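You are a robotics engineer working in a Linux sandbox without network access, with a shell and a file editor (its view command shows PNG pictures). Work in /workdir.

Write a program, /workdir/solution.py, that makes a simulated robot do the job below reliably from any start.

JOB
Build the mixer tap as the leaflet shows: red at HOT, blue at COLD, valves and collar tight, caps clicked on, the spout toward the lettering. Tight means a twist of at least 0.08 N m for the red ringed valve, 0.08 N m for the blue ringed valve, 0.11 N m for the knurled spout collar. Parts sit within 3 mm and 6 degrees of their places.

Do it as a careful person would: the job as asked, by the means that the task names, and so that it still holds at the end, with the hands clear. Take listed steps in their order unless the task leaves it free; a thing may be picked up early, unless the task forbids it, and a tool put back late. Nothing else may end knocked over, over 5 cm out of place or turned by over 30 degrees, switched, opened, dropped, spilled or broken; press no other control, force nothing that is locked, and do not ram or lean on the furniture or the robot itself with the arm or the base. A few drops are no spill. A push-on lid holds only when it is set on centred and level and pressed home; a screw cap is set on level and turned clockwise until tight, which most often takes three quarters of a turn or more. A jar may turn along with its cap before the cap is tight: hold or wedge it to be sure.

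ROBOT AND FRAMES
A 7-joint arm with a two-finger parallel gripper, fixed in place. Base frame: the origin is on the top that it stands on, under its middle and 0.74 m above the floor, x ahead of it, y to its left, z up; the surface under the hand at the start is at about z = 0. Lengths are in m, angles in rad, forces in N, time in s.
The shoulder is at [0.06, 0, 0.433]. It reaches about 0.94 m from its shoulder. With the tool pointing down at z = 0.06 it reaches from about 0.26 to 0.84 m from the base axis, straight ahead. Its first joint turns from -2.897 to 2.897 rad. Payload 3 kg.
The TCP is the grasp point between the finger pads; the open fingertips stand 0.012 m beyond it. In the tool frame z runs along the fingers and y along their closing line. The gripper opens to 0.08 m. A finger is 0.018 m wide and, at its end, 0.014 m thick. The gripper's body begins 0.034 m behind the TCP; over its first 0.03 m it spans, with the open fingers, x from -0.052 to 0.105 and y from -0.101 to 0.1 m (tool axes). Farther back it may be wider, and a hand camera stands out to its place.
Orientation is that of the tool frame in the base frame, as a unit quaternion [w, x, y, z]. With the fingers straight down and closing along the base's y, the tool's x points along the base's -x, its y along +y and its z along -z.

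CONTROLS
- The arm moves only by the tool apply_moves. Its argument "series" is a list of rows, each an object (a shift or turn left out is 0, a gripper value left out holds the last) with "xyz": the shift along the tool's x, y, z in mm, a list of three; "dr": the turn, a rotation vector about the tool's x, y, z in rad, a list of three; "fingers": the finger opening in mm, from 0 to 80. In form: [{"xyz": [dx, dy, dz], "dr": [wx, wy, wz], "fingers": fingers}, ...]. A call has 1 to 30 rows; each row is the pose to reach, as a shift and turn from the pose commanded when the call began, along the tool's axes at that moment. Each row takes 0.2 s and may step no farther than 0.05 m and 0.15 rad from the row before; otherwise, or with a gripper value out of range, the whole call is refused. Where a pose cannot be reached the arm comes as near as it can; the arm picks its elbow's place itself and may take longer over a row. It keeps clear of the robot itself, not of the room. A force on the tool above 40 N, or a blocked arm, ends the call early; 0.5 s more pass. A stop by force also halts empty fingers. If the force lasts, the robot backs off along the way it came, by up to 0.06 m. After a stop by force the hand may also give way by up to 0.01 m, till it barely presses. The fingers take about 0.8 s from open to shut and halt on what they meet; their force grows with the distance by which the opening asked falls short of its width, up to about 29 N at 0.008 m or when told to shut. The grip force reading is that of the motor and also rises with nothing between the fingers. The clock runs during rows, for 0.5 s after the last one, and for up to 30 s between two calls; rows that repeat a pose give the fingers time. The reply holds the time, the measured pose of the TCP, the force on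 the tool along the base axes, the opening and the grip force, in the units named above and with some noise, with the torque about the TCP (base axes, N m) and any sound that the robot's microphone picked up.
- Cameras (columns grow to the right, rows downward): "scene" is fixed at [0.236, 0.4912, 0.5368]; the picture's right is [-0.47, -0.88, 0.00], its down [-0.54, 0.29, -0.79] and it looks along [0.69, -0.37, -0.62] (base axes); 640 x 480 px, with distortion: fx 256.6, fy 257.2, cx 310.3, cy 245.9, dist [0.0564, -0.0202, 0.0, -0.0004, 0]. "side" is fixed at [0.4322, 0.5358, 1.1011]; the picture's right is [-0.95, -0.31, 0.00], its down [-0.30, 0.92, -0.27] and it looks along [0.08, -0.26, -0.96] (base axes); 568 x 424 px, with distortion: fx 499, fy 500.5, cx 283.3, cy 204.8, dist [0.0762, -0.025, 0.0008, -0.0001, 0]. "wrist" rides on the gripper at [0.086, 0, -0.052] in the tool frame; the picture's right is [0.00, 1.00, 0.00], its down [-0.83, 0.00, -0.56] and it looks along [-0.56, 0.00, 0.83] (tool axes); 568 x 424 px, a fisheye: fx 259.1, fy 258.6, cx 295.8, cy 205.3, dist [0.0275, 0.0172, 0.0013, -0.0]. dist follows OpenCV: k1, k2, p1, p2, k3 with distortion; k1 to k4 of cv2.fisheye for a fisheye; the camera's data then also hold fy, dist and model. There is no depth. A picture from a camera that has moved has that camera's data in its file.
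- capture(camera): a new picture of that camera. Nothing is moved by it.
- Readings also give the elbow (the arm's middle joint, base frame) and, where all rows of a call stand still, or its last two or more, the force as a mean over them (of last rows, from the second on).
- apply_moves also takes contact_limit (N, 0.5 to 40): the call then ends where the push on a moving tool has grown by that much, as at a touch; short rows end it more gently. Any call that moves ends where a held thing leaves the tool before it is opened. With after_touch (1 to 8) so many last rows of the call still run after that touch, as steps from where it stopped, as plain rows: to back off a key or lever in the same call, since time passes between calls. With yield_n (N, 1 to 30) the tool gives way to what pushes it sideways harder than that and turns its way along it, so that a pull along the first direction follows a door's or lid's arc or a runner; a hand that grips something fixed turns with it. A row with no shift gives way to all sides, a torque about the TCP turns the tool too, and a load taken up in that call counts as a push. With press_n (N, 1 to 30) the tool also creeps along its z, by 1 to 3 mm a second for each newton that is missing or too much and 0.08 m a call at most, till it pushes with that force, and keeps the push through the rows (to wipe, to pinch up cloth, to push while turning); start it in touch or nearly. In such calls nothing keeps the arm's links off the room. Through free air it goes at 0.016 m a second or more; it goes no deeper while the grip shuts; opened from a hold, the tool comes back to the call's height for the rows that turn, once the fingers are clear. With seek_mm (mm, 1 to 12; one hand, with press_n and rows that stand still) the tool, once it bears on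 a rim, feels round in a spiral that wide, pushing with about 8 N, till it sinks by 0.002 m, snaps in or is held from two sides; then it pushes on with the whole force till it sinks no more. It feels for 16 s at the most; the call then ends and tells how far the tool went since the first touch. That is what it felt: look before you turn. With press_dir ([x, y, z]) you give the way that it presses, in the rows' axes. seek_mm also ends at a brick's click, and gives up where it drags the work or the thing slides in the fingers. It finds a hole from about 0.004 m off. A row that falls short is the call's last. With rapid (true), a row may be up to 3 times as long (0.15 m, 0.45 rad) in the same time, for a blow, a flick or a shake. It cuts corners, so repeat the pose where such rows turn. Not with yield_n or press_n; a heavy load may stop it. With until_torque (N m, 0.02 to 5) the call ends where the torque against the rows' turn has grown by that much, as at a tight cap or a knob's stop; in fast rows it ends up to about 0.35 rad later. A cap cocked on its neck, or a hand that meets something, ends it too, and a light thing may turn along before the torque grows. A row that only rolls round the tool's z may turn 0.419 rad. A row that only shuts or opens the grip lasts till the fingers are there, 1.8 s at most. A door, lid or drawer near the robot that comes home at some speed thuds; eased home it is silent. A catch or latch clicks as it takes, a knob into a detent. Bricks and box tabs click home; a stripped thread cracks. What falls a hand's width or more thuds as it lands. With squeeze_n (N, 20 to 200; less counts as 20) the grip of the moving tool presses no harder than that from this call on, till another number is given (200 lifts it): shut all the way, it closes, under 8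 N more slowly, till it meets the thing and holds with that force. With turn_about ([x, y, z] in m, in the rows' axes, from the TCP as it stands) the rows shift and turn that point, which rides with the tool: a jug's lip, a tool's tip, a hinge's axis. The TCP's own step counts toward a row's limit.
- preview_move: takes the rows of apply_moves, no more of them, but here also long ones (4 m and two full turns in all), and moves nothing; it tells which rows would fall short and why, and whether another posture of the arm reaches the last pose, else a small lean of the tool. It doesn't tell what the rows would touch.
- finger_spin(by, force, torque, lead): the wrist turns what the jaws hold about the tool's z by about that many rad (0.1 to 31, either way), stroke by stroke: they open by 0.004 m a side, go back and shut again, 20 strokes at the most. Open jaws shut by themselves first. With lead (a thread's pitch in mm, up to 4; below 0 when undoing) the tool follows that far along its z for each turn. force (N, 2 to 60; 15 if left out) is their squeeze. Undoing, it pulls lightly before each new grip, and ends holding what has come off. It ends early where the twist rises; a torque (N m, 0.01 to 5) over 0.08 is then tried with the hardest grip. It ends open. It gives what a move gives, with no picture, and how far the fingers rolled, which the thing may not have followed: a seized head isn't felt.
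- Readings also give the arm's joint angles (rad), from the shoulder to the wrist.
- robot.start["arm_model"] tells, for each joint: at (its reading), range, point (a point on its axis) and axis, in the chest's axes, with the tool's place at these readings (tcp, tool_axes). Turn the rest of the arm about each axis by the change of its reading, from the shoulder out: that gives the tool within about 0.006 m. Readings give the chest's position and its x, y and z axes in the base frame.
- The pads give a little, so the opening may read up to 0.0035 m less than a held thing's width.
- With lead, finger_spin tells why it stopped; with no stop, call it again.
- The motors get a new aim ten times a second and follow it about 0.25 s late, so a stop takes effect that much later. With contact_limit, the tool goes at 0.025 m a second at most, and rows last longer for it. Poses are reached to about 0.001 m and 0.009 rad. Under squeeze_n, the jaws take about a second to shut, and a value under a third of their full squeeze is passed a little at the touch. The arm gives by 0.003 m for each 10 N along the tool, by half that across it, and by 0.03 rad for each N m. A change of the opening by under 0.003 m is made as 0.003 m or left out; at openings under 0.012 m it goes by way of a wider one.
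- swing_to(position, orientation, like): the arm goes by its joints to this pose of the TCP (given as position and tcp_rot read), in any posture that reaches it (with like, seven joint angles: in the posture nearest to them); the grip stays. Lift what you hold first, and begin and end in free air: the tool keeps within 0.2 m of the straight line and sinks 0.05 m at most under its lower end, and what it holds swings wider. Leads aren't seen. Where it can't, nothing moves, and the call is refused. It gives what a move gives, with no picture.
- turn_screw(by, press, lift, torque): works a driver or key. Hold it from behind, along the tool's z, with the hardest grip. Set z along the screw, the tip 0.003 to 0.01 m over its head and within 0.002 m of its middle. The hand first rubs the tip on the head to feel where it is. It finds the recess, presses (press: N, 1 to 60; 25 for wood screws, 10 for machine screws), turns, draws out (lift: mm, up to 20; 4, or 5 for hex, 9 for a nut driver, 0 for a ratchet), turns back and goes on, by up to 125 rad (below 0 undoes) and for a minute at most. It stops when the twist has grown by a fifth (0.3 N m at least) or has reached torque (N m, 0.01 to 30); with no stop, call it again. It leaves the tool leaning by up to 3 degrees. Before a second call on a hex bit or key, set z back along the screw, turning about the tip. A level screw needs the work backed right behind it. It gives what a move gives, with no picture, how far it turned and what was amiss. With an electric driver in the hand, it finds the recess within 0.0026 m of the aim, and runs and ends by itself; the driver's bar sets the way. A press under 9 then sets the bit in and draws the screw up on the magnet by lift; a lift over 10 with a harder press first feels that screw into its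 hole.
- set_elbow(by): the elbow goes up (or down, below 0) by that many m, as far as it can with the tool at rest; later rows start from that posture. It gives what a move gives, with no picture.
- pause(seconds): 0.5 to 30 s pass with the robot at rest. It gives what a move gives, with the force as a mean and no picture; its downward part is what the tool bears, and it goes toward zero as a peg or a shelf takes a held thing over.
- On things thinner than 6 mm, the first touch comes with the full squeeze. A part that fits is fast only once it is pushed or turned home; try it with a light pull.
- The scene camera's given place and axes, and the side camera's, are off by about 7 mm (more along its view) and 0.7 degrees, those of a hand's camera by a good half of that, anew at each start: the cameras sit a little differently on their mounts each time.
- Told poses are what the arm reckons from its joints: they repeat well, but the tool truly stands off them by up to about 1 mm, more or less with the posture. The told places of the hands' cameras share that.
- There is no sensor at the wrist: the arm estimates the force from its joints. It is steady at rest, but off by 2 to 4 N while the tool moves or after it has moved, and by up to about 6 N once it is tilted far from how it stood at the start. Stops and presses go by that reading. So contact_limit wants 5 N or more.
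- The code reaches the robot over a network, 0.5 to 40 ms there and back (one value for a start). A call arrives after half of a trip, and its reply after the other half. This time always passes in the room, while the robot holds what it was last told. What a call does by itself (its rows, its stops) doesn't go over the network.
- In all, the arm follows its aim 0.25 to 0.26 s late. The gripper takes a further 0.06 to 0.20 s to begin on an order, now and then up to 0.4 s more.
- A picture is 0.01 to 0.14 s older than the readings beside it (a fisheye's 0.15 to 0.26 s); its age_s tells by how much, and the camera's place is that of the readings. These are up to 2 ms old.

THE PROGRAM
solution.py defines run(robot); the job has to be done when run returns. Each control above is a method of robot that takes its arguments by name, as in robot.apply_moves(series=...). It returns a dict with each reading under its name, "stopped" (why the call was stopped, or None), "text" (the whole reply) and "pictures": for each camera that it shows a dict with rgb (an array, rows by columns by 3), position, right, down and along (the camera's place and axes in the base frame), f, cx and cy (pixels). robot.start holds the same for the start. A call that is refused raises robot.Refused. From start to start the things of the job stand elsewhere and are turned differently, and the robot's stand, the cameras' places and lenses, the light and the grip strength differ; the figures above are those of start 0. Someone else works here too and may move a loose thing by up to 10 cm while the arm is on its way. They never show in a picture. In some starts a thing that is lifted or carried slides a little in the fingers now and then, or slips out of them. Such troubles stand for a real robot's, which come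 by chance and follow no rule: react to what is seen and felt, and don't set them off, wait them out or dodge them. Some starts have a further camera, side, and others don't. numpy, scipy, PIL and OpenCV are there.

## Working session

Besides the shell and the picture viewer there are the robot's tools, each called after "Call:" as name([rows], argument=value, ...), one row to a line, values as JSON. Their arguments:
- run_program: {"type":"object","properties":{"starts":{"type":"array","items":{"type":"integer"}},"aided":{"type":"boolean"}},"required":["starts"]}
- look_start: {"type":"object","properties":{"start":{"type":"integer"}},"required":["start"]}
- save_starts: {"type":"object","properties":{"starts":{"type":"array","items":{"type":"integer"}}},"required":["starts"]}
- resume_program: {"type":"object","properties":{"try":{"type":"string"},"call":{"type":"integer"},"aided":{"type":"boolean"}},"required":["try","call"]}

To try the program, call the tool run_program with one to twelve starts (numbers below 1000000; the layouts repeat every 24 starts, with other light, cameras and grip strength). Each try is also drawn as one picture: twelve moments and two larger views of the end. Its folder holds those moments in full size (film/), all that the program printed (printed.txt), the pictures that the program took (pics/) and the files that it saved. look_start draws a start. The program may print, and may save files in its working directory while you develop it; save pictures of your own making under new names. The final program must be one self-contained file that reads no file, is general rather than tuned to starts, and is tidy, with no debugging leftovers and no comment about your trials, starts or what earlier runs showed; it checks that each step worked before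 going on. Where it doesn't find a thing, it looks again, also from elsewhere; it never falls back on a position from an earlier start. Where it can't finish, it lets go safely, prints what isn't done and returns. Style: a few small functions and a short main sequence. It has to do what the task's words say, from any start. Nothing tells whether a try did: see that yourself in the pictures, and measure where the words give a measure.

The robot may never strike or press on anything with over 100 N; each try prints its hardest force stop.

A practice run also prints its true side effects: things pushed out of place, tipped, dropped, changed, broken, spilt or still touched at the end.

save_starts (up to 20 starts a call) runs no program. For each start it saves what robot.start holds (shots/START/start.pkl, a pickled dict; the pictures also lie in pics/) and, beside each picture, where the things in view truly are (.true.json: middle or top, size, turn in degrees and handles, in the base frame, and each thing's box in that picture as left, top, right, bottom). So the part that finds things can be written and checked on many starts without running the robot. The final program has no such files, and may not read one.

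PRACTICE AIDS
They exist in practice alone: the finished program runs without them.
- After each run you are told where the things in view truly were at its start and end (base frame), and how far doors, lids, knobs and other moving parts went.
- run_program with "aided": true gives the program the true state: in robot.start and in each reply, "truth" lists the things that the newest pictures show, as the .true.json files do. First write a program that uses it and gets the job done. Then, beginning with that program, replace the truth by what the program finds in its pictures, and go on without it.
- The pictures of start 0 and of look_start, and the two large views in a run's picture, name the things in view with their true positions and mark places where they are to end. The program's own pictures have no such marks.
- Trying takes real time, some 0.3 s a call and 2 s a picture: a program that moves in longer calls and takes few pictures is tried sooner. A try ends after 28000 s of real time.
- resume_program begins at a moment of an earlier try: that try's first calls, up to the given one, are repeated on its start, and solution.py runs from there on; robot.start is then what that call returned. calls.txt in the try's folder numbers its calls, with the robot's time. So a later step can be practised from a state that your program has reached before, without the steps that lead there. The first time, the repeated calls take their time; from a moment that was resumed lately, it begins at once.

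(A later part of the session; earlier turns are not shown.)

```bash
cd /workdir; cat src/e_pic.py src/e_see.py
```

```text
# ---------------------------------------------------------------- reading pictures

def ramp(value, low, high):
    return np.clip((value - low) / (high - low), 0, 1)


def blur(image, sigma):
    return cv2.GaussianBlur(image, (0, 0), sigma)


def sample(image, pixels):
    pixels = pixels.astype(np.float32)
    return cv2.remap(image, pixels[..., 0], pixels[..., 1], cv2.INTER_LINEAR)


def hues(rgb):
    """The logarithms of red and of blue over green."""
    image = blur(rgb.astype(np.float32), 0.8) + 4
    return np.log(image[..., [0, 2]] / image[..., 1:2])


def paint_shares(rgb, green):
    """How much each pixel looks like each paint, going by its hue beside that of the green table."""
    red, blue = np.moveaxis(hues(rgb) - green, -1, 0)
    off_plain = np.minimum(np.hypot(red - 0.26, blue - 0.1), np.hypot(red - 0.16, blue - 0.23))
    return np.stack([ramp(np.hypot(red, blue), 0.19, 0.09), ramp(off_plain, 0.2, 0.1),
                     ramp(red + 0.5 * np.minimum(blue, 0), 0.55, 0.85), ramp(blue - red, 0.15, 0.4),
                     ramp(-blue, 0.3, 0.5) * ramp(red, 0.1, 0.3) * ramp(red, 1.0, 0.8)], axis=-1)


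def table_hue(rgb):
    """The hue of the green table in a picture, or None if too little of it shows."""
    hue = hues(rgb)
    red, blue = hue[..., 0], hue[..., 1]
    green = (red < -0.1) & (blue < -0.02) & (red + blue < -0.22) & (abs(red - blue) < 0.25)
    return np.median(hue[green], axis=0) if green.mean() > 0.05 else None


class Picture:
    """A picture of the hand's camera, with maps of its paints and of the directions of its edges."""

    def __init__(self, data, mount, green, width):
        self.focus, self.centre = np.array([data["f"], data["fy"]]), np.array([data["cx"], data["cy"]])
        self.bend = [*data["dist"][3::-1], 1]
        self.told = pointing(1000 * np.array(data["position"]), data["along"], data["right"])
        self.pose = self.told @ mount
        jaw = moved(pose((0, width / 2, 0)), box(-12, 12, -0.5, 17, -10, 14) + box(-13, 13, 0, 30, -34, -10))
        self.hand = moved(self.told @ inv(CAMERA), jaw + moved(spin(np.pi), jaw) + box(-40, 28, -110, 110, -60, -30))
        self.tone = blur(data["rgb"].astype(np.float32), 0.7)
        self.paint = paint_shares(data["rgb"], green)
        dy, dx = np.gradient(np.log(self.tone + 15), axis=(0, 1))
        energy = (dx ** 2 + dy ** 2).sum(-1, keepdims=True) + 0.05 ** 2
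        self.grain = np.stack([(dx ** 2 - dy ** 2).sum(-1), 2 * (dx * dy).sum(-1)], axis=-1) / energy

    @property
    def eye(self):
        return self.pose[:3, 3]

    def project(self, points, camera=None):
        """The pixels of some points, through the fisheye lens."""
        camera = self.pose if camera is None else camera
        local = (points - camera[:3, 3]) @ camera[:3, :3]
        off_axis = norm(local[..., :2], axis=-1, keepdims=True) + 1e-9
        angle = np.arctan2(off_axis, local[..., 2:])
        bent = angle * np.polyval(self.bend, angle ** 2)
        return local[..., :2] * bent / off_axis * self.focus + self.centre

    def hit(self, pixels, height):
        """Where the rays of some pixels meet a level plane."""
        flat = (np.array(pixels, float) - self.centre) / self.focus
        bent = angle = norm(flat, axis=-1, keepdims=True) + 1e-9
        for _ in range(6):
            angle = bent / np.polyval(self.bend, angle ** 2)
        rays = np.concatenate([flat / bent * np.sin(angle), np.cos(angle)], axis=-1) @ self.pose[:3, :3].T
        return self.eye + rays * (height - self.eye[2]) / np.minimum(rays[..., 2:], -0.02)

    def shows(self, points, solid=()):
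        """Which points lie in the picture, with neither the hand nor a solid in front."""
        pixels = self.project(points)
        size = np.array(self.tone.shape[1::-1])
        inside = ((pixels > 4) & (pixels < size - 5)).all(-1) & (norm(pixels - size / 2, axis=-1) < 0.47 * size[0])
        if inside.any():
            inside[inside] = ~hidden(self.hand + list(solid), points[inside], self.eye)
        return inside

    def normals(self, marks):
        """The pixels of some marks, and the directions across them there."""
        pixels = self.project(marks)
        along = pixels[:, 1] - pixels[:, 0]
        return pixels[:, 0], along[:, ::-1] * [1, -1] / (norm(along, axis=1, keepdims=True) + 1e-12)

    def edge_match(self, marks, shifts, spread=1.0):
        """For each shift of some marks, how many of them lie on edges that run their way."""
        x, y = self.normals(marks)[1].T
        grain = sample(blur(self.grain, spread), self.project(marks[:, 0] + shifts[:, None]))
        return (grain * np.column_stack([x * x - y * y, 2 * x * y])).sum((1, 2))

    def edges_near(self, marks, reach):
        """The nearest clear edge across each mark: where it is, its normal, and whether there is one."""
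        pixels, normals = self.normals(marks)
        steps = np.arange(-reach - 1, reach + 1.01, 0.25)
        tones = sample(self.tone, pixels[:, None] + steps[:, None] * normals[:, None])
        slopes, steps = norm(tones[:, 4:] - tones[:, :-4], axis=2), steps[2:-2]
        peak = np.clip(np.argmax(slopes * np.exp(-0.5 * (steps / reach) ** 2), axis=1), 2, len(steps) - 3)
        before, top, after = (slopes[np.arange(len(peak)), peak + k] for k in (-2, 0, 2))
        offset = steps[peak] + 0.5 * np.clip(0.5 * (before - after) / (before - 2 * top + after - 1e-6), -1, 1)
        return pixels + offset[:, None] * normals, normals, (top > 5) & (top > 0.97 * np.maximum(before, after))

    def blobs(self, mask, smallest, largest):
        """The middles of a mask's patches that have about a part's size (mm^2)."""
        _, _, stats, middles = cv2.connectedComponentsWithStats(mask.astype(np.uint8))
        spots = self.hit(middles[1:], 10)
        areas = stats[1:, cv2.CC_STAT_AREA] * (norm(spots - self.eye, axis=1) / self.focus[0]) ** 2
        return middles[1:][(areas > smallest) & (areas < largest) & (stats[1:, cv2.CC_STAT_AREA] > 5)]

    def bare(self, solid):
        """The mask of the pixels that see the table's plane past the hand and a solid."""
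        height, width = self.tone.shape[:2]
        spots = self.hit(np.mgrid[1:width:3, 1:height:3].T, 0)
        free = self.shows(spots.reshape(-1, 3), solid).reshape(spots.shape[:2])
        return cv2.resize(cv2.erode(free.astype(np.uint8), None), (width, height), interpolation=cv2.INTER_NEAREST) > 0


def visible_lines(picture, kind, place, solid):
    """The marks of those edges of a part that a picture should show."""
    marks = kind.lines(apply(inv(place), picture.eye[None])[0])
    return marks[picture.shows(apply(place, marks[:, 0]), solid + moved(place, kind.solid))]


def visible_dabs(picture, kind, place, solid):
    """The points of a part at which a picture should show its own paints, and those paints."""
    dabs, normals = apply(place, kind.dabs), kind.normals @ place[:3, :3].T
    sight = (picture.eye - dabs) / norm(picture.eye - dabs, axis=1, keepdims=True)
    facing = (normals * sight).sum(1)
    mirrors_table = kind.chrome & (2 * facing * normals[:, 2] - sight[:, 2] < 0.3)
    seen = (facing > 0.35) & ~mirrors_table & picture.shows(dabs, solid + moved(place, kind.solid))
    return dabs[seen], kind.paints[seen]


def match(pictures, kind, place, solid, shifts=np.zeros((1, 3)), spread=1.0, painted=True):
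    """How well a part, shifted from a pose in each of several ways, fits the pictures' edges and paints (0 to 1)."""
    edges, marked = np.zeros(len(shifts)), 12.0
    hits, dabbed = np.zeros((5, len(shifts))), np.zeros(5)
    for picture in pictures:
        marks = apply(place, visible_lines(picture, kind, place, solid))
        if not len(marks):
            continue
        weight = (150 / max(norm(picture.eye - place[:3, 3]), 150)) ** 2
        edges += weight * picture.edge_match(marks, shifts, spread)
        marked += weight * len(marks)
        dabs, paints = visible_dabs(picture, kind, place, solid)
        for paint in set(paints):
            points = dabs[paints == paint] + shifts[:, None]
            hits[paint] += weight * sample(picture.paint[..., paint], picture.project(points)).sum(1)
            dabbed[paint] += weight * points.shape[1]
    shares = [(hits[paint] + 0.5 * kind.chrome) / (dabbed[paint] + 1) for paint in set(kind.paints)]
    if not painted or kind is SPOUT:
        shares = [0.8]
    return np.sqrt(np.maximum(edges / marked, 0) * np.prod(shares, axis=0) ** (1 / len(shares)))


def hunt(pictures, kind, places, solid, shifts, spread=1.5):
    """The best match among some poses and shifts of a part."""
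    best = Thing(kind, places[0])
    for place in places:
        scores = match(pictures, kind, place, solid, shifts, spread)
        if scores.max() > best.score:
            best = Thing(kind, pose(shifts[scores.argmax()]) @ place, score=scores.max())
    return best


def adjust(misses, spreads, values, scale):
    """Least squares that shrug off misses beyond a scale (pixels); each value is expected within its spread of 0."""
    for _ in range(3):
        miss = misses(values * spreads)
        slopes = np.array([misses((values + 1e-3 * unit) * spreads) - miss for unit in np.eye(len(values))]) / 1e-3
        weighted = slopes / (1 + (miss / scale) ** 2)
        values = values - np.linalg.solve(weighted @ slopes.T + np.eye(len(values)), weighted @ miss + values)
    return values


def edge_misses(picture, marks, place, reach):
    """A function of a thing's and the camera's pose: how far its marks lie from the edges found near them."""
    if not len(marks):
        return lambda *_: np.empty(0)
    found, normals, clear = picture.edges_near(apply(place, marks), reach)
    points, found, normals = marks[clear, 0], found[clear], normals[clear]
    return lambda new, camera=None: ((picture.project(apply(new, points), camera) - found) * normals).sum(1)


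def refine(pictures, lines, place, pivot, spreads, reaches=(3, 2, 1.5)):
    """Shift and turn a pose about a pivot's axes till the marks that lines(picture, pose) gives lie on edges."""
    def placed(change):
        return pivot @ pose(change[:3], change[3:]) @ inv(pivot) @ place

    def misses(change):
        return np.concatenate([view(placed(change)) for view in views])

    values, spreads = np.zeros(6), np.array(spreads, float)
    for reach in reaches:
        now = placed(values * spreads)
        views = [edge_misses(picture, lines(picture, now), now, reach) for picture in pictures]
        values = adjust(misses, spreads, values, reach / 3)
    return placed(values * spreads)


# ---------------------------------------------------------------- finding the tap and the leaflet

def tap_lines(picture, tap):
    """The marks of those edges of the tap that a picture should show."""
    return FIXTURE_LINES[picture.shows(apply(tap, FIXTURE_LINES[:, 0]), moved(tap, FIXTURE))]


def shift_tap(picture, tap, reach):
    """How well the tap fits one picture near a guess, and its pose there."""
    marks = tap_lines(picture, tap)
    if len(marks) < 80:
        return 0.0, tap
    shifts = np.vstack([level_shifts(reach, 2) + height * UP for height in np.arange(-12, 13, 4)])
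    tap = pose(shifts[picture.edge_match(apply(tap, marks), shifts, 2).argmax()]) @ tap
    tap = refine([picture], tap_lines, tap, tap, [6, 6, 6, 0.01, 0.01, 0.04], (5, 3, 2))
    marks = tap_lines(picture, tap)
    return picture.edge_match(apply(tap, marks), np.zeros((1, 3)))[0] / max(len(marks), 80), tap


def spot_tap(picture):
    """The tap's pose from the red and the blue dot on its plate, or None."""
    dots = [picture.hit(picture.blobs(picture.paint[..., paint] > 0.5, 60, 900), PLATE_TOP) for paint in (RED, BLUE)]
    guesses = [pose((red + blue) / 2, azimuth(blue - red) * UP) @ pose(-DOTS.mean(0))
               for red, blue in itertools.product(*dots) if abs(norm(blue - red) - norm(DOTS[1] - DOTS[0])) < 15]
    score, tap = likeliest([shift_tap(picture, guess, 6) for guess in guesses], default=(0, None))
    return pose(tap[:3, 3] * [1, 1, 0], azimuth(tap[:, 0]) * UP) if score > 0.4 else None


def calibrate(pictures, tap):
    """The tap's pose and the camera's true seat on the hand, from pictures taken from several sides."""
    def solved(change):
        return tap @ pose((*change[:2], 0), change[2] * UP), pose(change[3:6], change[6:])

    def misses(change):
        place, mount = solved(change)
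        return np.concatenate([view(place, picture.told @ mount) for picture, view in views])

    fits = [(picture, *shift_tap(picture, tap, 22)) for picture in pictures]
    views = [(picture, edge_misses(picture, tap_lines(picture, own), own, 1.5))
             for picture, score, own in fits if score > 0.4]
    if len(views) < 3:
        raise Trouble("the tap does not show clearly")
    values, spreads = np.zeros(9), np.array([20, 20, 0.05, 6, 6, 8, 0.01, 0.01, 0.01])
    for scale in (20, 5, 1.5, 0.5):
        values = adjust(misses, spreads, values, scale)
    return solved(values * spreads)


def spot_leaflet(pictures, tap):
    """The leaflet's pose, or None: it is pale along its foot, with the green table before and beside it."""
    def greenness(points):
        points = points + shifts[:, None]
        return np.max([sample(table, view.project(points)) for table, view in zip(tables, pictures)], axis=0).mean(1)

    def lines(picture, place):
        return edges[picture.shows(apply(place, edges[:, 0]), moved(tap, FIXTURE))]

    xs, depths = np.linspace(-200, 200, 21), np.linspace(5, 50, 5)
    pale = apply(LEAFLET_LEAN, np.vstack([grid(xs, [0], [6]), grid([-204, 204], [0], depths)]))
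    green = np.vstack([grid(xs, [-6], [0]), grid([-218, 218], depths - 5, [0])])
    edges = apply(LEAFLET_LEAN, np.vstack([stroke((-210, 0, 0), (210, 0, 0), 6)]
                                          + [stroke((x, 0, 0), (x, 0, 120), 6) for x in (-210, 210)]))
    shifts = grid(np.arange(-420, 221, 6), np.arange(165, 310, 5), [0]) @ tap[:3, :3].T
    tables = [picture.paint[..., GREEN] * picture.bare(moved(tap, FIXTURE)) for picture in pictures]
    options = []
    for place in tap @ spin(np.arange(-0.4, 0.41, 0.04)):
        scores = (1 - greenness(apply(place, pale))) * greenness(apply(place, green))
        options.append((scores.max(), pose(shifts[scores.argmax()]) @ place))
    score, place = likeliest(options)
    return refine(pictures, lines, place, place, [8, 8, 0, 0, 0, 0.03], (6, 4, 2)) if score > 0.4 else None


# ---------------------------------------------------------------- finding the parts

SURE, LIKELY = 0.42, 0.25         # scores of a match


def rests(kind, upset):
    """The poses in which a part may rest on a level top, each with a point on its axis that it may be noticed by."""
    if kind in VALVES:
        flat, propped = (pointing((0, 0, 10.5), (np.cos(up), 0, np.sin(up)), UP) for up in (0, 0.6))
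        lying = (flat, 36), (propped, 36), (flat, 3)
        return [(pose(), 36)] + [(turn @ rest, height) for rest, height in lying for turn in spins(24)]
    return [(turn @ kind.resting(tilt), kind.height / 2 if tilt else kind.height - 4)
            for tilt in kind.tilts if kind in upset or not tilt
            for turn in spins(24)[:24 if tilt == 90 else 6 if kind is HANDLE else 1]]


def polish(pictures, thing, solid):
    """The thing's pose fitted to the edges in some pictures, with its score there."""
    kind = thing.kind
    pictures = [picture for picture in pictures if picture.shows(thing.points[::5]).mean() > 0.4]
    if not pictures:
        return Thing(kind, thing.pose)
    if kind is SPOUT and thing.upright:
        places = thing.pose @ spin(np.arange(-0.3, 0.31, 0.02))
        pivot = place = hunt(pictures, kind, places, solid, level_shifts(2, 1)).pose
        spreads = [1, 1, 1, 0.015, 0.03, 0.03]
    else:
        place = hunt(pictures, kind, [thing.pose], solid, level_shifts(4, 1.5)).pose
        propped = kind in VALVES and thing.lies and abs(place[2, 2]) > 0.1
        pivot = pointing(Thing(kind, place).middle, UP, place[:3, 2 if thing.lies else 0])
        spreads = [3, 3, 3 * propped, 0, 0.2 * propped, 0.15 * (thing.lies or kind.symmetry < 24)]
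    place = refine(pictures, lambda picture, at: visible_lines(picture, kind, at, solid), place, pivot, spreads)
    return Thing(kind, place, score=match(pictures, kind, place, solid)[0],
                 marks=max(len(visible_lines(picture, kind, place, solid)) for picture in pictures))


def identify(pictures, picture, spot, level, kinds, upset, solid, reach=8):
    """The parts that may explain what one of some pictures shows at a spot, if they rest at some level."""
    options, pixel = [], picture.project(spot)
    for kind in kinds:
        for rest, height in rests(kind, upset):
            point = apply(rest, height * UP[None])[0]
            place = pose(picture.hit(pixel, point[2] + level) - point) @ rest
            in_sight = picture.shows(apply(place, height * UP[None]), solid)[0]
            if in_sight and distance(solid, apply(place, kind.points)).min() > 1 - reach:
                options.append(hunt([picture], kind, [place], solid, level_shifts(reach, 2)))
    options = sorted(options, key=lambda thing: -thing.score)[:6 if set(kinds) & upset else 3]
    return [polish(pictures, thing, solid) for thing in options if thing.score > 0.15]


def recognise(pictures, thing, upset, solid):
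    """What some close pictures show in the place of a thing: the thing itself, or one that it was mistaken for."""
    options = [polish(pictures, thing, solid)]
    if thing.kind not in VALVES:
        kinds = [kind for alike in PAINTED.values() if thing.kind in alike for kind in alike if kind not in VALVES]
        others = identify(pictures, pictures[-1], options[0].middle, thing.points[:, 2].min(), kinds, upset, solid)
        options += [other for other in others if other.score > SURE and other.merit > options[0].merit + 0.015]
    return max(options, key=lambda option: option.merit)


def patches(pictures, paint, solid):
    """The spots at which some pictures show a part's worth of a paint, with those pictures, the best seen first."""
    found = []
    for picture in pictures:
        if paint == PLAIN:
            pixels = picture.blobs(blur((1 - picture.paint[..., GREEN]) * picture.bare(solid), 1.5) > 0.5, 200, 3000)
        else:
            pixels = picture.blobs(picture.paint[..., paint] > 0.5, 20, 900)
        found += [(spot, picture) for spot in picture.hit(pixels, 12)
                  if norm(spot - picture.eye) < 1.7 * picture.eye[2]]
    return sorted(found, key=lambda patch: norm((patch[0] - patch[1].eye) * [2, 2, 1]))


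def overlap(one, other):
    axis = np.outer(np.linspace(0.1, 0.9, 7) * one.kind.height, UP)
    return distance(other.solid, apply(one.pose, axis)).min() < 1


def sort_out(pictures, world):
    """The parts that some pictures show besides the known ones, the surest first."""
    solid = world.solid()
    options = [Thing(kind, place, score=match(pictures, kind, place, solid)[0])
               for kind in VALVES for place in world.tap @ pose(RACK_HOLES)]
    for paint, kinds in PAINTED.items():
        tried = []
        for spot, picture in patches(pictures, paint, solid):
            sure = sum((thing.solid for thing in options if thing.score > SURE), [])
            explained = hidden(sure, spot[None] - 8 * UP, picture.eye)[0]
            if not explained and sum(norm(spot - old) < 10 for old in tried) < 2:
                found = identify(pictures, picture, spot, 0, kinds, world.upset, solid)
                options += found
                tried += [spot] * bool(found)
    things = []
    for thing in sorted(options, key=lambda thing: -thing.merit):
        if thing.score > LIKELY and not any(overlap(thing, other) for other in things + world.things):
            things.append(thing)
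    return things


def search_tops(pictures, world, kind):
    """A list with the part of a kind that lies on the tap's plate, body or rack, if there is one."""
    solid, options = world.solid(), []
    tops = [grid(np.arange(-140, 141, 35), (-47, 47), [PLATE_TOP]), grid((-140, 140), [0], [PLATE_TOP]),
            grid((-45, 45), [0], [50]), grid(np.arange(-50, 171, 36), [135], [RACK_TOP])]
    for top in apply(world.tap, np.vstack(tops)):
        views = [picture for picture in pictures if picture.shows(top[None] + 10 * UP, solid)[0]]
        if views:
            picture = min(views, key=lambda view: norm(view.eye - top))
            options += identify(pictures, picture, top + 10 * UP, top[2], [kind], world.upset, solid, reach=24)
    options = [thing for thing in options if thing.score > SURE and distance(solid, thing.points).min() > -3]
    return sorted(options, key=lambda thing: -thing.merit)[:1]


def green_map(pictures, spots, solid):
    """How green some pictures show each of a grid of spots; near pictures count most."""
    flat = spots.reshape(-1, 3)
    weights = [picture.shows(flat, solid) * (200 / norm(flat - picture.eye, axis=1)) ** 4 for picture in pictures]
    greens = [sample(picture.paint[..., GREEN], picture.project(spots)).ravel() for picture in pictures]
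    green = (np.multiply(weights, greens).sum(0) + 1e-4) / (np.sum(weights, axis=0) + 3e-4)
    return green.reshape(spots.shape[:2]).astype(np.float32)


def fallen_spouts(pictures, world):
    """The likeliest readings of the spout lying flat, where it is not green along its middle but green beside it."""
    def greenness(points):
        return np.mean([np.roll(green, -cell, (0, 1)) for cell in np.round(points[:, :2] / 4).astype(int)], axis=0)

    xs, ys = np.arange(-800, 800, 4), np.arange(-700, 600, 4)
    spots = grid(xs, ys, [0])
    green = green_map(pictures, apply(world.tap, spots + 15 * UP).reshape(len(xs), -1, 3), world.solid())
    marks = np.vstack([stroke(a, b, 20) for a, b in zip(SPOUT_PATH, SPOUT_PATH[1:])])
    across = np.cross(marks[:, 1] - marks[:, 0], (0, 1, 0))
    across *= 24 / norm(across, axis=1, keepdims=True)
    options = []
    for turn, side in itertools.product(spins(60), (-1, 1)):
        rest = turn @ pose(14 * UP, (0, np.radians(91), 0)) @ spin(side * np.pi / 2)
        left, middle, right = (greenness(apply(rest, marks[:, 0] + offset * across)) for offset in (-1, 0, 1))
        scores = left * right * (1 - middle) ** 2
        place = world.tap @ pose(spots[scores.argmax()]) @ rest
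        if scores.max() > 0.1 and distance(world.solid(), apply(place, marks[:, 0])).min() > 0:
            options.append(Thing(SPOUT, place, score=scores.max()))
    return sorted(options, key=lambda spout: -spout.score)[:3]


def spot_spout(pictures, world):
    """The spout as some pictures may show it: standing in the rack or the tap, or lying on the table."""
    solid = world.solid()
    standing = [hunt(pictures, SPOUT, world.tap @ pose(hole) @ spins(48) @ SPOUT_SAG, solid, level_shifts(3, 3), 3)
                for hole in (SPOUT_HOLE, SPOUT_SEAT)]
    lying = [polish(pictures, spout, solid) for spout in fallen_spouts(pictures, world)]
    options = [polish(pictures, spout, solid) for spout in standing] + sorted(lying, key=lambda spout: spout.score)[-1:]
    print("DBG spouts", [round(spout.score, 2) for spout in options])
    return sorted((spout for spout in options if spout.score > SURE - 0.04), key=lambda spout: -spout.score)


def spot_flange(picture, tool, grasp):
    """How clearly the held spout's flange stands out before a plain ground, and the grasp that it then hangs by."""
    def lines(view, at):
        marks = visible_lines(view, SPOUT, at, [])
        return marks[marks[:, 0, 2] < 43]

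    rim, place = spins(48)[:, :3, 0], tool @ inv(grasp)
    rim = rim[picture.shows(apply(place, 14 * rim + 31 * UP), moved(place, SPOUT.solid))]
    if not len(rim):
        return 0.0, grasp
    turns = grid(np.arange(-0.04, 0.041, 0.002), np.arange(-0.15, 0.151, 0.002), [0])
    places = tool @ pose(turn=turns) @ inv(grasp)
    bands = np.log([sample(picture.tone, picture.project(apply(places, radius * rim + 31 * UP))) + 15
                    for radius in (12.5, 14.5, 16.5, 18.5)])
    inside, _, outside, beyond = np.minimum(norm(bands - bands[1], axis=-1), 0.3).mean(-1)
    scores = inside - outside - beyond / 2 - 0.1 * norm(turns, axis=1)
    place = refine([picture], lines, places[scores.argmax()], tool, [0, 0, 0, 0.01, 0.01, 0], (1.5, 1.5))
    return scores.max() / 0.3, inv(place) @ tool


def spot_held(picture, kind, tool, grasp, solid):
    """How well a held part matches near the grasp last known, and the grasp by which it then sits in the fingers."""
    shifts = grid(np.arange(-9, 9.1, 0.75), (-1, 0, 1), np.arange(-9, 12.1, 0.75)) @ tool[:3, :3].T
    options, painted = [], kind in VALVES + CAPS
    for tilt in np.arange(-4, 5) * (0.02 if kind is SPOUT else 0.08):
        place = tool @ pose(turn=(0, tilt, 0)) @ inv(grasp)
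        scores = match([picture], kind, place, solid, shifts, painted=painted)
        scores -= 0.03 * np.log1p(norm(shifts, axis=1)) + 0.15 * np.sqrt(abs(tilt))
        options.append((scores.max(), pose(shifts[scores.argmax()]) @ place))
    place = refine([picture], lambda view, at: visible_lines(view, kind, at, solid), likeliest(options)[1], tool,
                   [1, 1, 1, 0.01, 0.015, 0.01])
    return match([picture], kind, place, solid, painted=painted)[0], inv(place) @ tool
```

```bash
cd /workdir; cat src/c_arm.py src/d_plan.py src/x_rec.py
```

```text
# ---------------------------------------------------------------- the arm

FINGER_POINTS, PALM_POINTS = skin(FINGER, 7), skin(PALM + CAMERA_CASE, 15)
# The wrist and the forearm as balls: on the tool's axis (z, radius), and from the wrist joint on
# (share of the way to the elbow, offset along that joint's axis, radius).
WRIST_BALLS = np.array([(-135, 50), (-185, 58), (-240, 60)])
FOREARM_BALLS = np.array([(0, 0, 66), (0, 85, 58), (0.25, 75, 52), (0.5, 30, 62), (0.75, 0, 65)])
BALL_RADII = np.concatenate([WRIST_BALLS[:, 1], FOREARM_BALLS[:, 2]])
ELBOW_RADIUS = 90


def finger_points(opening):
    """Points on both fingers, for one opening or many."""
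    one = FINGER_POINTS + np.multiply.outer(opening, [0, 0.5, 0])[..., None, :]
    return np.concatenate([one, one * [1, -1, 1]], axis=-2)


def gap(solid, points):
    """Least distance of each set of points from a solid and from the table."""
    return np.minimum(distance(solid, points, 22), points[..., 2]).min(-1)


def tightness(gaps, wanted):
    """The cost of keeping less of a gap than is wanted."""
    return np.where(gaps > 0.4, 4 * np.maximum(1 - gaps / wanted, 0) ** 2, np.inf)


def stopped_by(reply, *reasons):
    return any(reason in (reply["stopped"] or "") for reason in reasons)


class Linkage:
    """A model of the arm's joints and links, to tell what it can reach."""

    def __init__(self, start):
        model = start["arm_model"]
        chest = pose(1000 * np.array(start["chest position"]))
        chest[:3, :3] = np.transpose(start["chest axes"])
        self.zero = np.array(model["at"])
        self.points = apply(chest, 1000 * np.array(model["point"]))
        self.axes = np.array(model["axis"]) @ chest[:3, :3].T
        self.rest = chest @ pointing(1000 * np.array(model["tcp"]), model["tool_axes"][2], model["tool_axes"][0])
        self.low, self.high = np.array(model["range"]).T
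        self.low[3], self.high[5] = 0.6, 2.3        # the elbow stays bent, and the wrist does not fold back
        self.mid_roll = (self.low[6] + self.high[6]) / 2
        self.shoulder = self.points[0]
        self.balked = []          # the postures that the arm has failed to take

    def chain(self, joints):
        """The tool's poses, and a point and the direction of each axis, for many postures."""
        frame, points, axes = np.tile(np.eye(4), (len(joints), 1, 1)), [], []
        for point, axis, angle in zip(self.points, self.axes, (joints - self.zero).T):
            points.append(frame[:, :3, :3] @ point + frame[:, :3, 3])
            axes.append(frame[:, :3, :3] @ axis)
            step = pose(turn=np.outer(angle, axis))
            step[:, :3, 3] = point - step[:, :3, :3] @ point
            frame = frame @ step
        return frame @ self.rest, np.stack(points, 1), np.stack(axes, 1)

    def solve(self, goals, joints, inset=0.0, relax=0.0):
        """Postures near some others for many tool poses, and by how much they miss.

        The joints keep an inset off their ends; relax draws the upper arm's and the forearm's twist toward none.
        """
        for round_ in range(24):
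            tools, points, axes = self.chain(joints)
            error = np.hstack([(goals - tools)[:, :3, 3] / 300, turn_of(goals @ inv(tools))])
            jacobian = np.concatenate([np.cross(axes, tools[:, None, :3, 3] - points) / 300, axes], axis=2)
            draw = np.array([0, 0, 1, 0, 0.6, 0, 0]) * relax * 0.6 ** max(round_ - 8, 0)
            stiffness = jacobian @ jacobian.transpose(0, 2, 1) + np.diag(draw + 0.004)
            step = np.linalg.solve(stiffness, jacobian @ error[..., None] - (draw * joints)[..., None])[..., 0]
            joints = joints + step / np.maximum(abs(step).max(1, keepdims=True) / 0.4, 1)
            joints[:, :6] = np.clip(joints[:, :6], self.low[:6] + inset, self.high[:6] - inset)
        joints[:, 6] = (joints[:, 6] - self.mid_roll + np.pi) % (2 * np.pi) - np.pi + self.mid_roll
        return joints, norm(error, axis=1)

    def postures(self, goals):
        """Elbow-up postures for many tool poses, and how strained each is (infinite if out of reach)."""
        joints = np.tile([0, 0.4, 0, 1.8, 0, 0.9, 0], (len(goals), 1))
        joints[:, 0] = azimuth((goals[:, :3, 3] - 200 * goals[:, :3, 2] - self.shoulder).T)
        roll = inv(self.chain(joints)[0]) @ goals
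        joints[:, 6] = np.arctan2(roll[:, 1, 0] - roll[:, 0, 1], roll[:, 0, 0] + roll[:, 1, 1])
        joints, misses = self.solve(goals, joints, relax=0.05)
        margin = np.minimum(joints - self.low, self.high - joints)
        strain = (np.maximum(1 - margin / 0.35, 0) ** 2).sum(1) * 3 + 0.3 * (joints[:, [2, 4]] ** 2).sum(1)
        strain += tightness(distance(POLE, self.chain(joints)[1][:, 3], 200) - ELBOW_RADIUS, 40)
        strain += sum(8 * (abs(joints - balked).max(1) < 0.4) for balked in self.balked)
        return joints, np.where((misses < 0.004) & (margin.min(1) > 0.06), strain, np.inf)

    def body_gap(self, solid, tools, joints):
        """How far the palm, wrist and forearm keep from a solid, at tool poses near those of some postures."""
        posed, points, axes = self.chain(joints)
        forearm = points[:, 4:5] + FOREARM_BALLS[:, :2] @ np.stack([points[:, 3] - points[:, 4], axes[:, 5]], axis=1)
        wrist = apply(tools, np.outer(WRIST_BALLS[:, 0], UP))
        balls = np.concatenate([wrist, forearm + (tools - posed)[:, None, :3, 3]], axis=1)
        links = (np.minimum(distance(solid, balls, 100), balls[..., 2]) - BALL_RADII).min(1)
        return np.minimum(links, gap(solid, apply(tools, PALM_POINTS)))


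class Arm(Linkage):
    """The robot's moves and readings."""

    def __init__(self, robot):
        super().__init__(robot.start)
        self.robot = robot
        self.held = self.grasp = self.held_width = None
        self.heard = ""
        self.note(robot.start)

    def note(self, reply):
        """Take in a reply's readings, and notice when a held thing is gone."""
        w, x, y, z = reply["tcp_rot"]
        self.tool = pose(1000 * np.array(reply["position"]), Rotation.from_quat([x, y, z, w]).as_rotvec())
        self.joints = np.array(reply["joint angles"])
        self.width = 1000 * reply["width"]
        self.pressing = norm(reply["contact_force"]) > 13
        self.heard += reply.get("heard") or ""
        if self.held and (self.width < self.held_width - 6 or stopped_by(reply, "left the tool")):
            lost, self.held = self.held, None
            raise Slipped(f"the {lost.kind.name} slipped out of the fingers")
        return reply

    def do(self, control, **arguments):
        try:
            return self.note(getattr(self.robot, control)(**arguments))
        except self.robot.Refused as refusal:
            raise Trouble(f"the robot refused a move ({refusal})") from refusal

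    @property
    def load(self):
        """The pose of the held thing."""
        return self.tool @ inv(self.grasp)

    def is_at(self, goal, shift=6, turn=0.06):
        step = inv(self.tool) @ goal
        return norm(step[:3, 3]) < shift and norm(turn_of(step)) < turn

    def wait(self):
        return self.do("pause", seconds=0.5)

    def fingers(self, opening):
        self.do("apply_moves", series=[{"fingers": float(np.clip(opening, 0, 80))}] * 2)

    def push(self, force, **options):
        """Press straight down with a force."""
        down = self.tool[:3, :3].T @ -UP
        self.do("apply_moves", series=[{}] * 8, press_n=force, press_dir=down.tolist(), **options)

    def follow(self, goals, touch=None):
        """Move through tool poses that lie close together, or till a touch of so many N; whether it was stopped."""
        options = {"contact_limit": touch} if touch else {}
        for first in range(0, len(goals), 30):
            part = goals[first:first + 30]
            rows = [{"xyz": step[:3, 3].tolist(), "dr": turn_of(step).tolist()} for step in inv(self.tool) @ part]
            reply = self.do("apply_moves", series=rows, **options)
            if not touch and stopped_by(reply, "passed its limit", "blocked"):
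                raise Trouble("the hand met something")
            if reply["stopped"] or norm((self.tool - part[-1])[:3, 3]) > 8:
                return bool(reply["stopped"])
        return False

    def line(self, goal, stride=30, touch=None):
        """Move straight to a tool pose; whether a touch stopped it."""
        step = inv(self.tool) @ goal
        count = int(max(norm(step[:3, 3]) / stride, norm(turn_of(step)) / 0.12)) + 1
        share = np.arange(1, count + 1)[:, None] / count
        return self.follow(self.tool @ pose(share * step[:3, 3], share * turn_of(step)), touch)

    def rise(self, height):
        self.line(lift(height) @ self.tool)

    def settle(self, goal, point=(0, 0, 0), within=0.4):
        """Correct the tool's pose till a point that rides with it is where it should be."""
        for _ in range(8):
            if norm(apply(self.tool - goal, np.array([point]))[0, :2]) < within and self.is_at(goal, 1, 0.015):
                break
            if self.line(goal, touch=12) or self.pressing:
                break

    def lower(self, depth, stride=30):
        """Go down by a depth or till something bears the hand; a first touch may be a false one."""
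        goal = lift(-depth) @ self.tool
        for _ in range(2):
            if not self.line(goal, stride, touch=6) or self.tool[2, 3] < goal[2, 3] + 3:
                break

    def costs(self, solid, tools, opening):
        """How awkward it is to stand at each of some tool poses (infinite where it can't be done)."""
        costs = tightness(distance(solid, apply(tools, finger_points(opening)), 6).min(1), 6)
        free = np.isfinite(costs)
        free[free] = gap(solid, apply(tools[free], PALM_POINTS[::4])) > 0.4
        costs[~free] = np.inf
        if free.any():
            joints, strain = self.postures(tools[free])
            costs[free] += strain + tightness(self.body_gap(solid, tools[free], joints), 12)
            costs[free] += 0.05 * abs(joints - self.joints).max(1)
        return costs

    def clearance(self, solid, knots):
        """How much room a way through some postures lacks, all its postures, and the gaps of body and fingers."""
        points = finger_points(self.width)
        if self.held:
            points = np.vstack([points, apply(inv(self.grasp), self.held.kind.points)])
        knots = np.clip(knots, self.low - 0.2, self.high)
        path = np.vstack([np.linspace(a, b, int(abs(b - a).max() / 0.02) + 2) for a, b in zip(knots, knots[1:])])
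        tools = self.chain(path)[0]
        gaps = np.column_stack([self.body_gap(solid, tools, path), gap(solid, apply(tools, points))])
        wanted = 20
        for end in (0, -1):
            away = norm((tools - tools[end])[:, :3, 3], axis=1, keepdims=True)
            wanted = np.minimum(wanted, gaps[end] - 1.5 + 0.1 * away + np.clip(-gaps[end], 0, away / 2))
        return (wanted - gaps).max(), path, gaps

    def way_up(self, solid, tool, joints, height):
        """Postures that lead from a tool pose up to a height: straight, backward or by a step aside."""
        options = []
        for shift in [np.zeros(3), -70 * tool[:3, 2], *60 * spins(8)[:, :3, 0]]:
            out = pose(shift) @ tool
            goals = np.array([out, lift(max(height - out[2, 3], 0)) @ out])
            knots = [joints, *self.solve(goals, np.array([joints, joints]), inset=0.1)[0]]
            options.append((self.clearance(solid, knots)[0], knots))
            if options[-1][0] <= 0:
                break
        return cheapest(options)[1]

    def balk(self, goal, reason):
        """Give up on a tool pose, and shun postures like its own for the rest of the step."""
        self.balked.append(self.postures(goal[None])[0][0])
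        raise Trouble(reason)

    def route(self, solid, goal):
        """The postures along the lowest way to a goal that keeps clear of a solid."""
        end, options = self.postures(goal[None])[0][0], []
        for rise in (0, 35, 70, 110, 160, 220, 290):
            height = min(self.tool[2, 3], goal[2, 3]) + rise
            knots = self.way_up(solid, self.tool, self.joints, height) + self.way_up(solid, goal, end, height)[::-1]
            lack, path, gaps = self.clearance(solid, knots)
            if (gaps > gaps[[0, -1]].min(0, initial=5) - 2).all():
                options.append((lack, path))
                if lack <= 0:
                    break
        if not options:
            self.balk(goal, "there is no free way for the hand")
        return cheapest(options)[1]

    def pass_through(self, postures, goal):
        """Move the tool along the way that it takes in some postures, and on to a goal."""
        tools = self.chain(postures)[0]
        steps = inv(tools[:-1]) @ tools[1:]
        effort = np.cumsum(np.maximum(norm(steps[:, :3, 3], axis=1) / 24, norm(turn_of(steps), axis=1) / 0.1))
        self.follow(np.concatenate([tools[1:][np.diff(effort.astype(int), prepend=0) > 0], [goal]]))

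    def travel(self, solid, goal, opening=None):
        """Move through free air to a tool pose; the fingers narrow to an opening before that, or widen to it after."""
        if opening is not None and opening < self.width - 1:
            self.fingers(opening)
        for attempt in range(3):
            if attempt or abs(self.joints[2]) > 1.5:
                self.unwind(solid)
            self.pass_through(self.route(solid, goal), goal)
            if self.is_at(goal):
                break
            print("DBG travel short", attempt, np.round(inv(self.tool) @ goal, 2)[:3, 3], np.round(self.joints, 2))
        else:
            self.balk(goal, "the arm did not get where it was sent")
        if opening is not None and abs(opening - self.width) > 1:
            self.fingers(opening)
        self.raise_elbow()

    def raise_elbow(self):
        """Bring the elbow up to where the planned postures have it, if it has wandered off."""
        now, planned = self.chain(np.array([self.joints, self.postures(self.tool[None])[0][0]]))[1][:, 3]
        if planned[2] > now[2] + 15 and norm(planned - now) > 90:
            self.do("set_elbow", by=(planned[2] - now[2]) / 1000)
            print("DBG elbow", round(norm(planned - now)), round(norm(planned - self.chain(self.joints[None])[1][0, 3])))

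    def ease_wrist(self):
        """Roll the hand halfway back to the middle of its range."""
        self.line(self.tool @ spin((self.mid_roll - self.joints[6]) / 2))

    def climb(self, solid, hang, relaxed):
        """Rise till the hand, and what hangs so far below it, can swing freely to a relaxed posture."""
        for attempt in range(4):
            way = self.clearance(solid, self.way_up(solid, self.tool, self.joints, 340 + hang))[1]
            self.pass_through(way, self.chain(way[-1:])[0][0])
            height = self.tool[2, 3] - hang
            if height > 300 or attempt and height > 190 and self.clearance(solid, [self.joints, relaxed])[0] <= 0:
                return
            self.do("set_elbow", by=0.2)
            self.line(self.tool @ spin(0.4 * np.sign(self.mid_roll - self.joints[6])))
        raise Trouble("the arm cannot rise from where it is")

    def unwind(self, solid):
        """Rise well clear of everything and take a relaxed posture there."""
        print("DBG unwind", np.round(self.joints, 2))
        hang = max(self.tool[2, 3] - apply(self.load, self.held.kind.points)[:, 2].min(), 0) if self.held else 0
        relaxed = np.array([azimuth(self.tool[:3, 3] - self.shoulder), 0, 0, 2.3, 0, np.pi - 2.3, self.mid_roll])
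        self.climb(solid, hang, relaxed)
        home = lift(hang) @ self.chain(relaxed[None])[0][0]
        x, y, z, w = Rotation.from_matrix(home[:3, :3]).as_quat()
        for _ in range(2):
            try:
                self.note(self.robot.swing_to(position=(home[:3, 3] / 1000).tolist(), orientation=[w, x, y, z],
                                              like=relaxed.tolist()))
                break
            except self.robot.Refused:
                print("DBG swing refused", np.round(self.joints, 2))
                self.line(home)
                self.do("set_elbow", by=0.2)


# ---------------------------------------------------------------- choosing grasps and views

@dataclass
class Reach:
    """A way for the hand to get at a part or at its place."""
    cost: float = np.inf
    grasp: Grasp = None
    tool: np.ndarray = None
    hover: np.ndarray = None
    opening: float = 0.0


def free_grasps(solid, parts, grasps):
    """Of some grasps on a part at each of some poses, those that leave the shut hand free: tool poses and grasps."""
    tools = np.array([parts @ grasp.tool for grasp in grasps]).reshape(-1, 4, 4)
    owners = np.repeat(grasps, len(parts))
    kept = np.flatnonzero(apply(tools, PALM_POINTS[::3])[..., 2].min(1) > 2)
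    shut = apply(tools[kept], finger_points(np.array([grasp.width for grasp in owners[kept]])))
    kept = kept[(shut[..., 2].min(1) > 1.5) & (distance(solid, shut, 1).min(1) > -0.5)]
    return tools[kept], owners[kept]


def best_opening(solid, tools, width):
    """How far to open the fingers round a width, to pass through some tool poses: the cost and the opening."""
    openings = np.minimum(width + np.array([16, 9, 5]), 80)
    gaps = distance(solid, apply(tools[:, None], finger_points(openings)), 6).min((0, 2))
    return cheapest(zip(tightness(gaps, 6) + [0, 0.7, 1.5], openings))


def best_reach(arm, solid, thing, grasps, rise=55.0, straight=False, turns=None, then=lambda grasp: 0.0):
    """The best way to get at a thing among all else that is solid, with one of some grasps.

    The hand comes from straight above or, unless straight is set, along its fingers.
    What a grasp will cost later on is told by then(grasp).
    """
    tools, grasps = free_grasps(solid, thing.pose @ spins(turns or thing.kind.symmetry), grasps)
    best, then = Reach(), functools.lru_cache(None)(then)
    if not len(tools):
        return best
    joints, costs = arm.postures(tools)
    costs += 0.12 * abs(joints - arm.joints).max(1) + [grasp.cost for grasp in grasps]
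    floors = costs + tightness(arm.body_gap(solid + thing.solid, tools, joints), 12)
    for index in itertools.takewhile(lambda index: floors[index] < best.cost, np.argsort(floors)):
        tool, grasp = tools[index], grasps[index]
        for way in [UP] if straight or tool[2, 2] < -0.99 else [UP, -tool[:3, 2]]:
            path = pose(np.outer([0, 0.1, 0.25, 0.45, 0.7, 1], rise * way))
            tight, opening = best_opening(solid, path @ tool, grasp.width)
            if floors[index] + tight >= best.cost:
                continue
            body = arm.body_gap(solid + thing.solid, path @ tool, np.tile(joints[index], (len(path), 1))).min()
            load = distance(solid, apply(path, thing.points), 1).min(1)
            cost = costs[index] + tight + tightness(body, 12)
            comes_free = straight or load.min() > min(load[0], 0) - 2.5
            if comes_free and cost < best.cost and cost + then(grasp) < best.cost:
                best = Reach(cost + then(grasp), grasp, tool, path[-1] @ tool, opening)
    return best


def landing(kind, grasp):
    """How best to set a held part on the table: the cost, the rest that it falls into and its pose when let go."""
    facing = spin(-azimuth(-grasp.tool[:3, 2]))
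    hand = apply(facing @ grasp.tool, np.vstack([finger_points(grasp.width), PALM_POINTS]))
    options = []
    for (rank, tilt), error in itertools.product(enumerate(kind.tilts), (0, -4, 4, -8, 8, -12, 12)):
        place = kind.resting(tilt + error)
        drop = max(3 - apply(place, hand)[:, 2].min(), 0)
        if drop < 4:
            cost = 20 * rank + abs(error) / 4 + drop
            options.append((cost, kind.resting(tilt) @ facing, lift(drop) @ place @ facing))
    return cheapest(options, default=(np.inf, None, None))


def best_spot(arm, world, then):
    """Where best to lay the held part down: the reach, and the part as it will lie.

    What it will cost to grip it there is told by then(thing).
    """
    kind, solid, grasp = arm.held.kind, world.solid(), Grasp(arm.grasp, arm.width + 1.5)
    _, rest, release = landing(kind, grasp)
    spots = apply(world.tap, grid(np.arange(-280, 281, 40), np.arange(-200, 81, 40), [0]))
    room = distance(solid, spots + 10 * UP, 110)
    order = np.argsort(abs(norm((spots - arm.shoulder)[:, :2], axis=1) - 480) / 5 - room)
    options = []
    for spot, turn in itertools.product([] if rest is None else spots[order[:4]], spins(8)):
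        reach = best_reach(arm, solid, Thing(kind, pose(spot) @ turn @ release), [grasp], 45, straight=True, turns=1)
        if reach.grasp:
            laid = Thing(kind, pose(spot) @ turn @ rest)
            options.append((reach.cost + min(then(laid), 50), reach, laid))
            if len(options) >= 6 and cheapest(options)[0] < 6:
                break
    if not options:
        raise Trouble(f"there is no room to put the {kind.name} down")
    return cheapest(options)[1:]


def fingertip_reaches(arm, solid, top):
    """The easiest tool poses that set the shut fingertips on a point, their own costs, and those with the room's."""
    rolls, pitches = np.radians((0, -10, 10, -20, 20, -30, 30)), np.radians(np.arange(-63, 43, 7))
    choices = grid(rolls, pitches, (0, -5, 5), (0, -9, 9))
    roll, pitch, x, y = choices[(choices[:, 0] == 0) | (choices[:, 2:] == 0).all(1)].T
    lowest = np.column_stack([9 * np.sign(pitch), 14 * np.sign(roll) + y, 12 + 0 * x])
    tips = pose(np.outer(x, (1, 0, 0)), np.column_stack([roll, pitch, 0 * roll])) @ leaning(0) @ pose(-lowest)
    extra = 4 * (roll ** 2 + pitch ** 2) + 0.4 * (roll != 0) + 0.4 * (pitch != 0) + abs(x) / 5 + abs(y) / 15
    tools, extra = (pose(top) @ spins(24)[:, None] @ tips).reshape(-1, 4, 4), np.tile(extra, 24)
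    costs = extra + arm.costs(solid, tools, 0)
    tools, extra, costs = (values[np.argsort(costs)[:200]] for values in (tools, extra, costs))
    costs = np.maximum(costs, extra + arm.costs(solid, lift(40) @ tools, 0))
    order = np.argsort(costs)[:min(np.isfinite(costs).sum(), 50)]
    return tools[order], extra[order], costs[order]


def free_slides(arm, solid, thing, top):
    """The slides that a thing is free to make, the likeliest first: its way, the room that it gains, and the risk."""
    twists = (0, -0.2, 0.2, -0.4, 0.4) if thing.lies else (0,)
    moves = grid(np.arange(16) * np.pi / 8, (0, 12, 25, 45, 70, 100), twists)
    heading, length, twist = moves[(moves[:, 1] > 0) | (moves[:, 0] == 0)].T
    shifts = spin(heading)[:, :3, 0] * length[:, None]
    shares = np.linspace(0, 1, 10)[:, None, None]
    paths = pose(top + shares * shifts, shares * np.outer(twist, UP)) @ pose(-top)
    gaps = distance(solid, apply(paths, thing.points), 3).min(-1)
    around = apply(paths[-1], np.vstack([thing.points[::9], top + np.outer([40, 70, 100], UP).repeat(8, axis=0)]))
    gains = np.sqrt(np.maximum(distance(solid, around, 110), 0)).mean(1)
    gains -= np.maximum(norm((top + shifts - arm.shoulder)[:, :2], axis=1) - 680, 0) / 40
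    gains -= gains[0] + length / 400 + abs(twist) / 10
    risks = norm(np.cross(shifts, thing.pose[:3, 2]), axis=1) / 25 * (thing.kind in VALVES)     # a hexagon may tip up
    free = np.flatnonzero((gaps.min(0) > min(gaps[0, 0], 1) - 1) & (length + abs(twist) > 0))
    return [(paths[:, k], gains[k], risks[k]) for k in sorted(free, key=lambda k: risks[k] / 3 - gains[k])]


def best_slide(arm, solid, thing, then):
    """The best way to slide a thing nearer or out of a corner under the fingertips: its cost, reach and move.

    What it will cost to grip the thing afterward is told by then(thing).
    """
    top = apply(thing.pose, (27 if thing.kind in VALVES else thing.kind.height / 2) * UP[None])[0]
    top[2] = thing.points[norm((thing.points - top)[:, :2], axis=1) < 25, 2].max() - 0.8 * (thing.kind in VALVES)
    tools, extra, at_start = fingertip_reaches(arm, solid, top)
    options = []
    for path, gain, risk in free_slides(arm, solid, thing, top)[:80] if len(tools) else []:
        costs = np.max([at_start] + [extra + arm.costs(solid, step @ tools, 0) for step in path[3::3]], axis=0)
        if np.isfinite(costs.min()):
            after = min(then(Thing(thing.kind, path[-1] @ thing.pose)), 20 if gain > 0.1 else np.inf)
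            reach = Reach(tool=tools[costs.argmin()], hover=lift(40) @ tools[costs.argmin()])
            options.append((costs.min() + after + risk + 0.1 * len(options), reach, path[-1]))
            if cheapest(options)[0] < 4 + len(options) / 2:
                break
    return cheapest(options, default=(np.inf, None, None))


def viewpoints(arm, point, range_, avoid=(), heading=None, slant=0.0):
    """Tool poses whose camera sees a point, their postures, and how far each is from what is wished.

    The wishes: a range, eyes to keep away from, a heading for the hand, and a slant off straight above.
    """
    yaw, lean, aside, far = grid(np.arange(16) * np.pi / 8, (-0.5, -0.25, 0, 0.25), (0.1, 0.35, 0.6), (1, 1.4, 1.9)).T
    offsets = np.column_stack([np.sin(aside), 0 * aside, np.cos(aside)]) * (range_ * far)[:, None]
    tools = pose(point) @ spin(yaw) @ pose(offsets, np.outer(lean, (0, 1, 0))) @ leaning(0) @ pose(-CAMERA[:3, 3])
    joints, costs = arm.postures(tools)
    costs += 0.3 * abs(joints - arm.joints).max(1) + 3 * lean ** 2 + np.where(aside + lean > 0.7, np.inf, 0)
    costs += (2 + 20 * slant) * (aside - slant) ** 2 + 4 * (far - 1)
    if heading is not None:
        costs += 4 * (1 - np.cos(yaw - heading))
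    for eye in avoid:
        costs += 8 * np.maximum(1 - norm((tools @ CAMERA)[:, :3, 3] - eye, axis=1) / (0.7 * range_), 0)
    return tools, joints, costs


def best_view(arm, world, point, range_, subject=None, **wishes):
    """The best tool pose from which to see a point, or a thing that is there."""
    tools, joints, costs = viewpoints(arm, point, range_, **wishes)
    solid, others, best = world.solid(), world.solid(subject), (np.inf, None)
    marks = point[None] if subject is None else subject.points[::5]
    for index in itertools.takewhile(lambda index: costs[index] < best[0], np.argsort(costs)):
        tool = tools[index]
        if min(arm.body_gap(solid, tool[None], joints[[index]])[0], gap(solid, apply(tool, finger_points(80)))) > 15:
            covered = hidden(others, marks + 2 * UP, (tool @ CAMERA)[:3, 3]).mean()
            best = cheapest([best, (costs[index] + 12 * covered, tool)])
    if best[1] is None:
        raise Trouble("there is no place to look from")
    return best[1]


_run = run
def run(robot):
    import pickle, time, traceback, sys, io
    log=[]; calls=[]; t0=time.process_time(); n=[0]
    class Rec:
        def __init__(s): s.start=robot.start; s.Refused=robot.Refused; s.last=robot.start
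        def __getattr__(s,name):
            f=getattr(robot,name)
            def g(**k):
                o=f(**k); n[0]+=1
                if name=='capture':
                    fr=sys._getframe(1); tag=[]; E=fr.f_locals.get('self')
                    while fr and len(tag)<5: tag.append(fr.f_code.co_name); fr=fr.f_back
                    st=None
                    if hasattr(E,'world'):
                        a,w=E.arm,E.world; st=dict(tool=a.tool,width=a.width,held=a.held and a.held.kind.name,grasp=a.grasp,tap=w.tap,leaflet=w.leaflet,mount=E.mount,green=E.green,things=[(t.kind.name,t.pose,t.fitted,t.score) for t in w.things],joints=a.joints)
                    log.append(dict(last={a:s.last[a] for a in('position','tcp_rot','width','clock')},truth=o.get('truth'),cam=k['camera'],tag=tag,state=st,call=n[0]))
                    sys.stdout.write(f'[{len(log)-1}]')
                elif 'position' in o:
                    s.last=o; calls.append((n[0],name,{a:b for a,b in k.items() if a!='series'},len(k.get('series',[])),np.round(1000*np.array(o['position']),1),o['contact_force'],o['width'],o['stopped'],o.get('heard'),o['joint angles'],sys._getframe(1).f_code.co_name+'<'+sys._getframe(2).f_code.co_name+'<'+sys._getframe(3).f_code.co_name+'<'+sys._getframe(4).f_code.co_name))
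                    if o.get('heard') and o['heard']!='snap' or (o['stopped'] and name=='apply_moves' and 'as much as was asked' not in o['stopped']): print('DBG event',name,'call',n[0],o['clock'],o.get('heard'),(o['stopped'] or '')[:90],np.round(1000*np.array(o['position'])))
                return o
            return g
    out=sys.stdout; sys.stdout=buf=io.StringIO()
    try: _run(Rec())
    except Exception: traceback.print_exc(file=buf)
    try:
        o=robot.capture(camera='scene'); print('DBG end',[(t['name'].split()[-1],t['tilt'],t['yaw'],round(1000*t['foot_top_z'][0])) for t in o.get('truth') or []])
    except Exception: pass
    pickle.dump({a:b for a,b in robot.start.items() if a not in('pictures','truth')},open('start.pkl','wb')) if 'arm_model' in robot.start else None
    sys.stdout=out; open('log.txt','w').write(buf.getvalue()); pickle.dump(log,open('log.pkl','wb')); pickle.dump(calls,open('calls.pkl','wb'))
    L=[l.split(']')[-1] if l.startswith('[') else l for l in buf.getvalue().splitlines() if 'DBG' not in l]
    print('\n'.join(L[-4:])[-400:], '| cpu',round(time.process_time()-t0))
```

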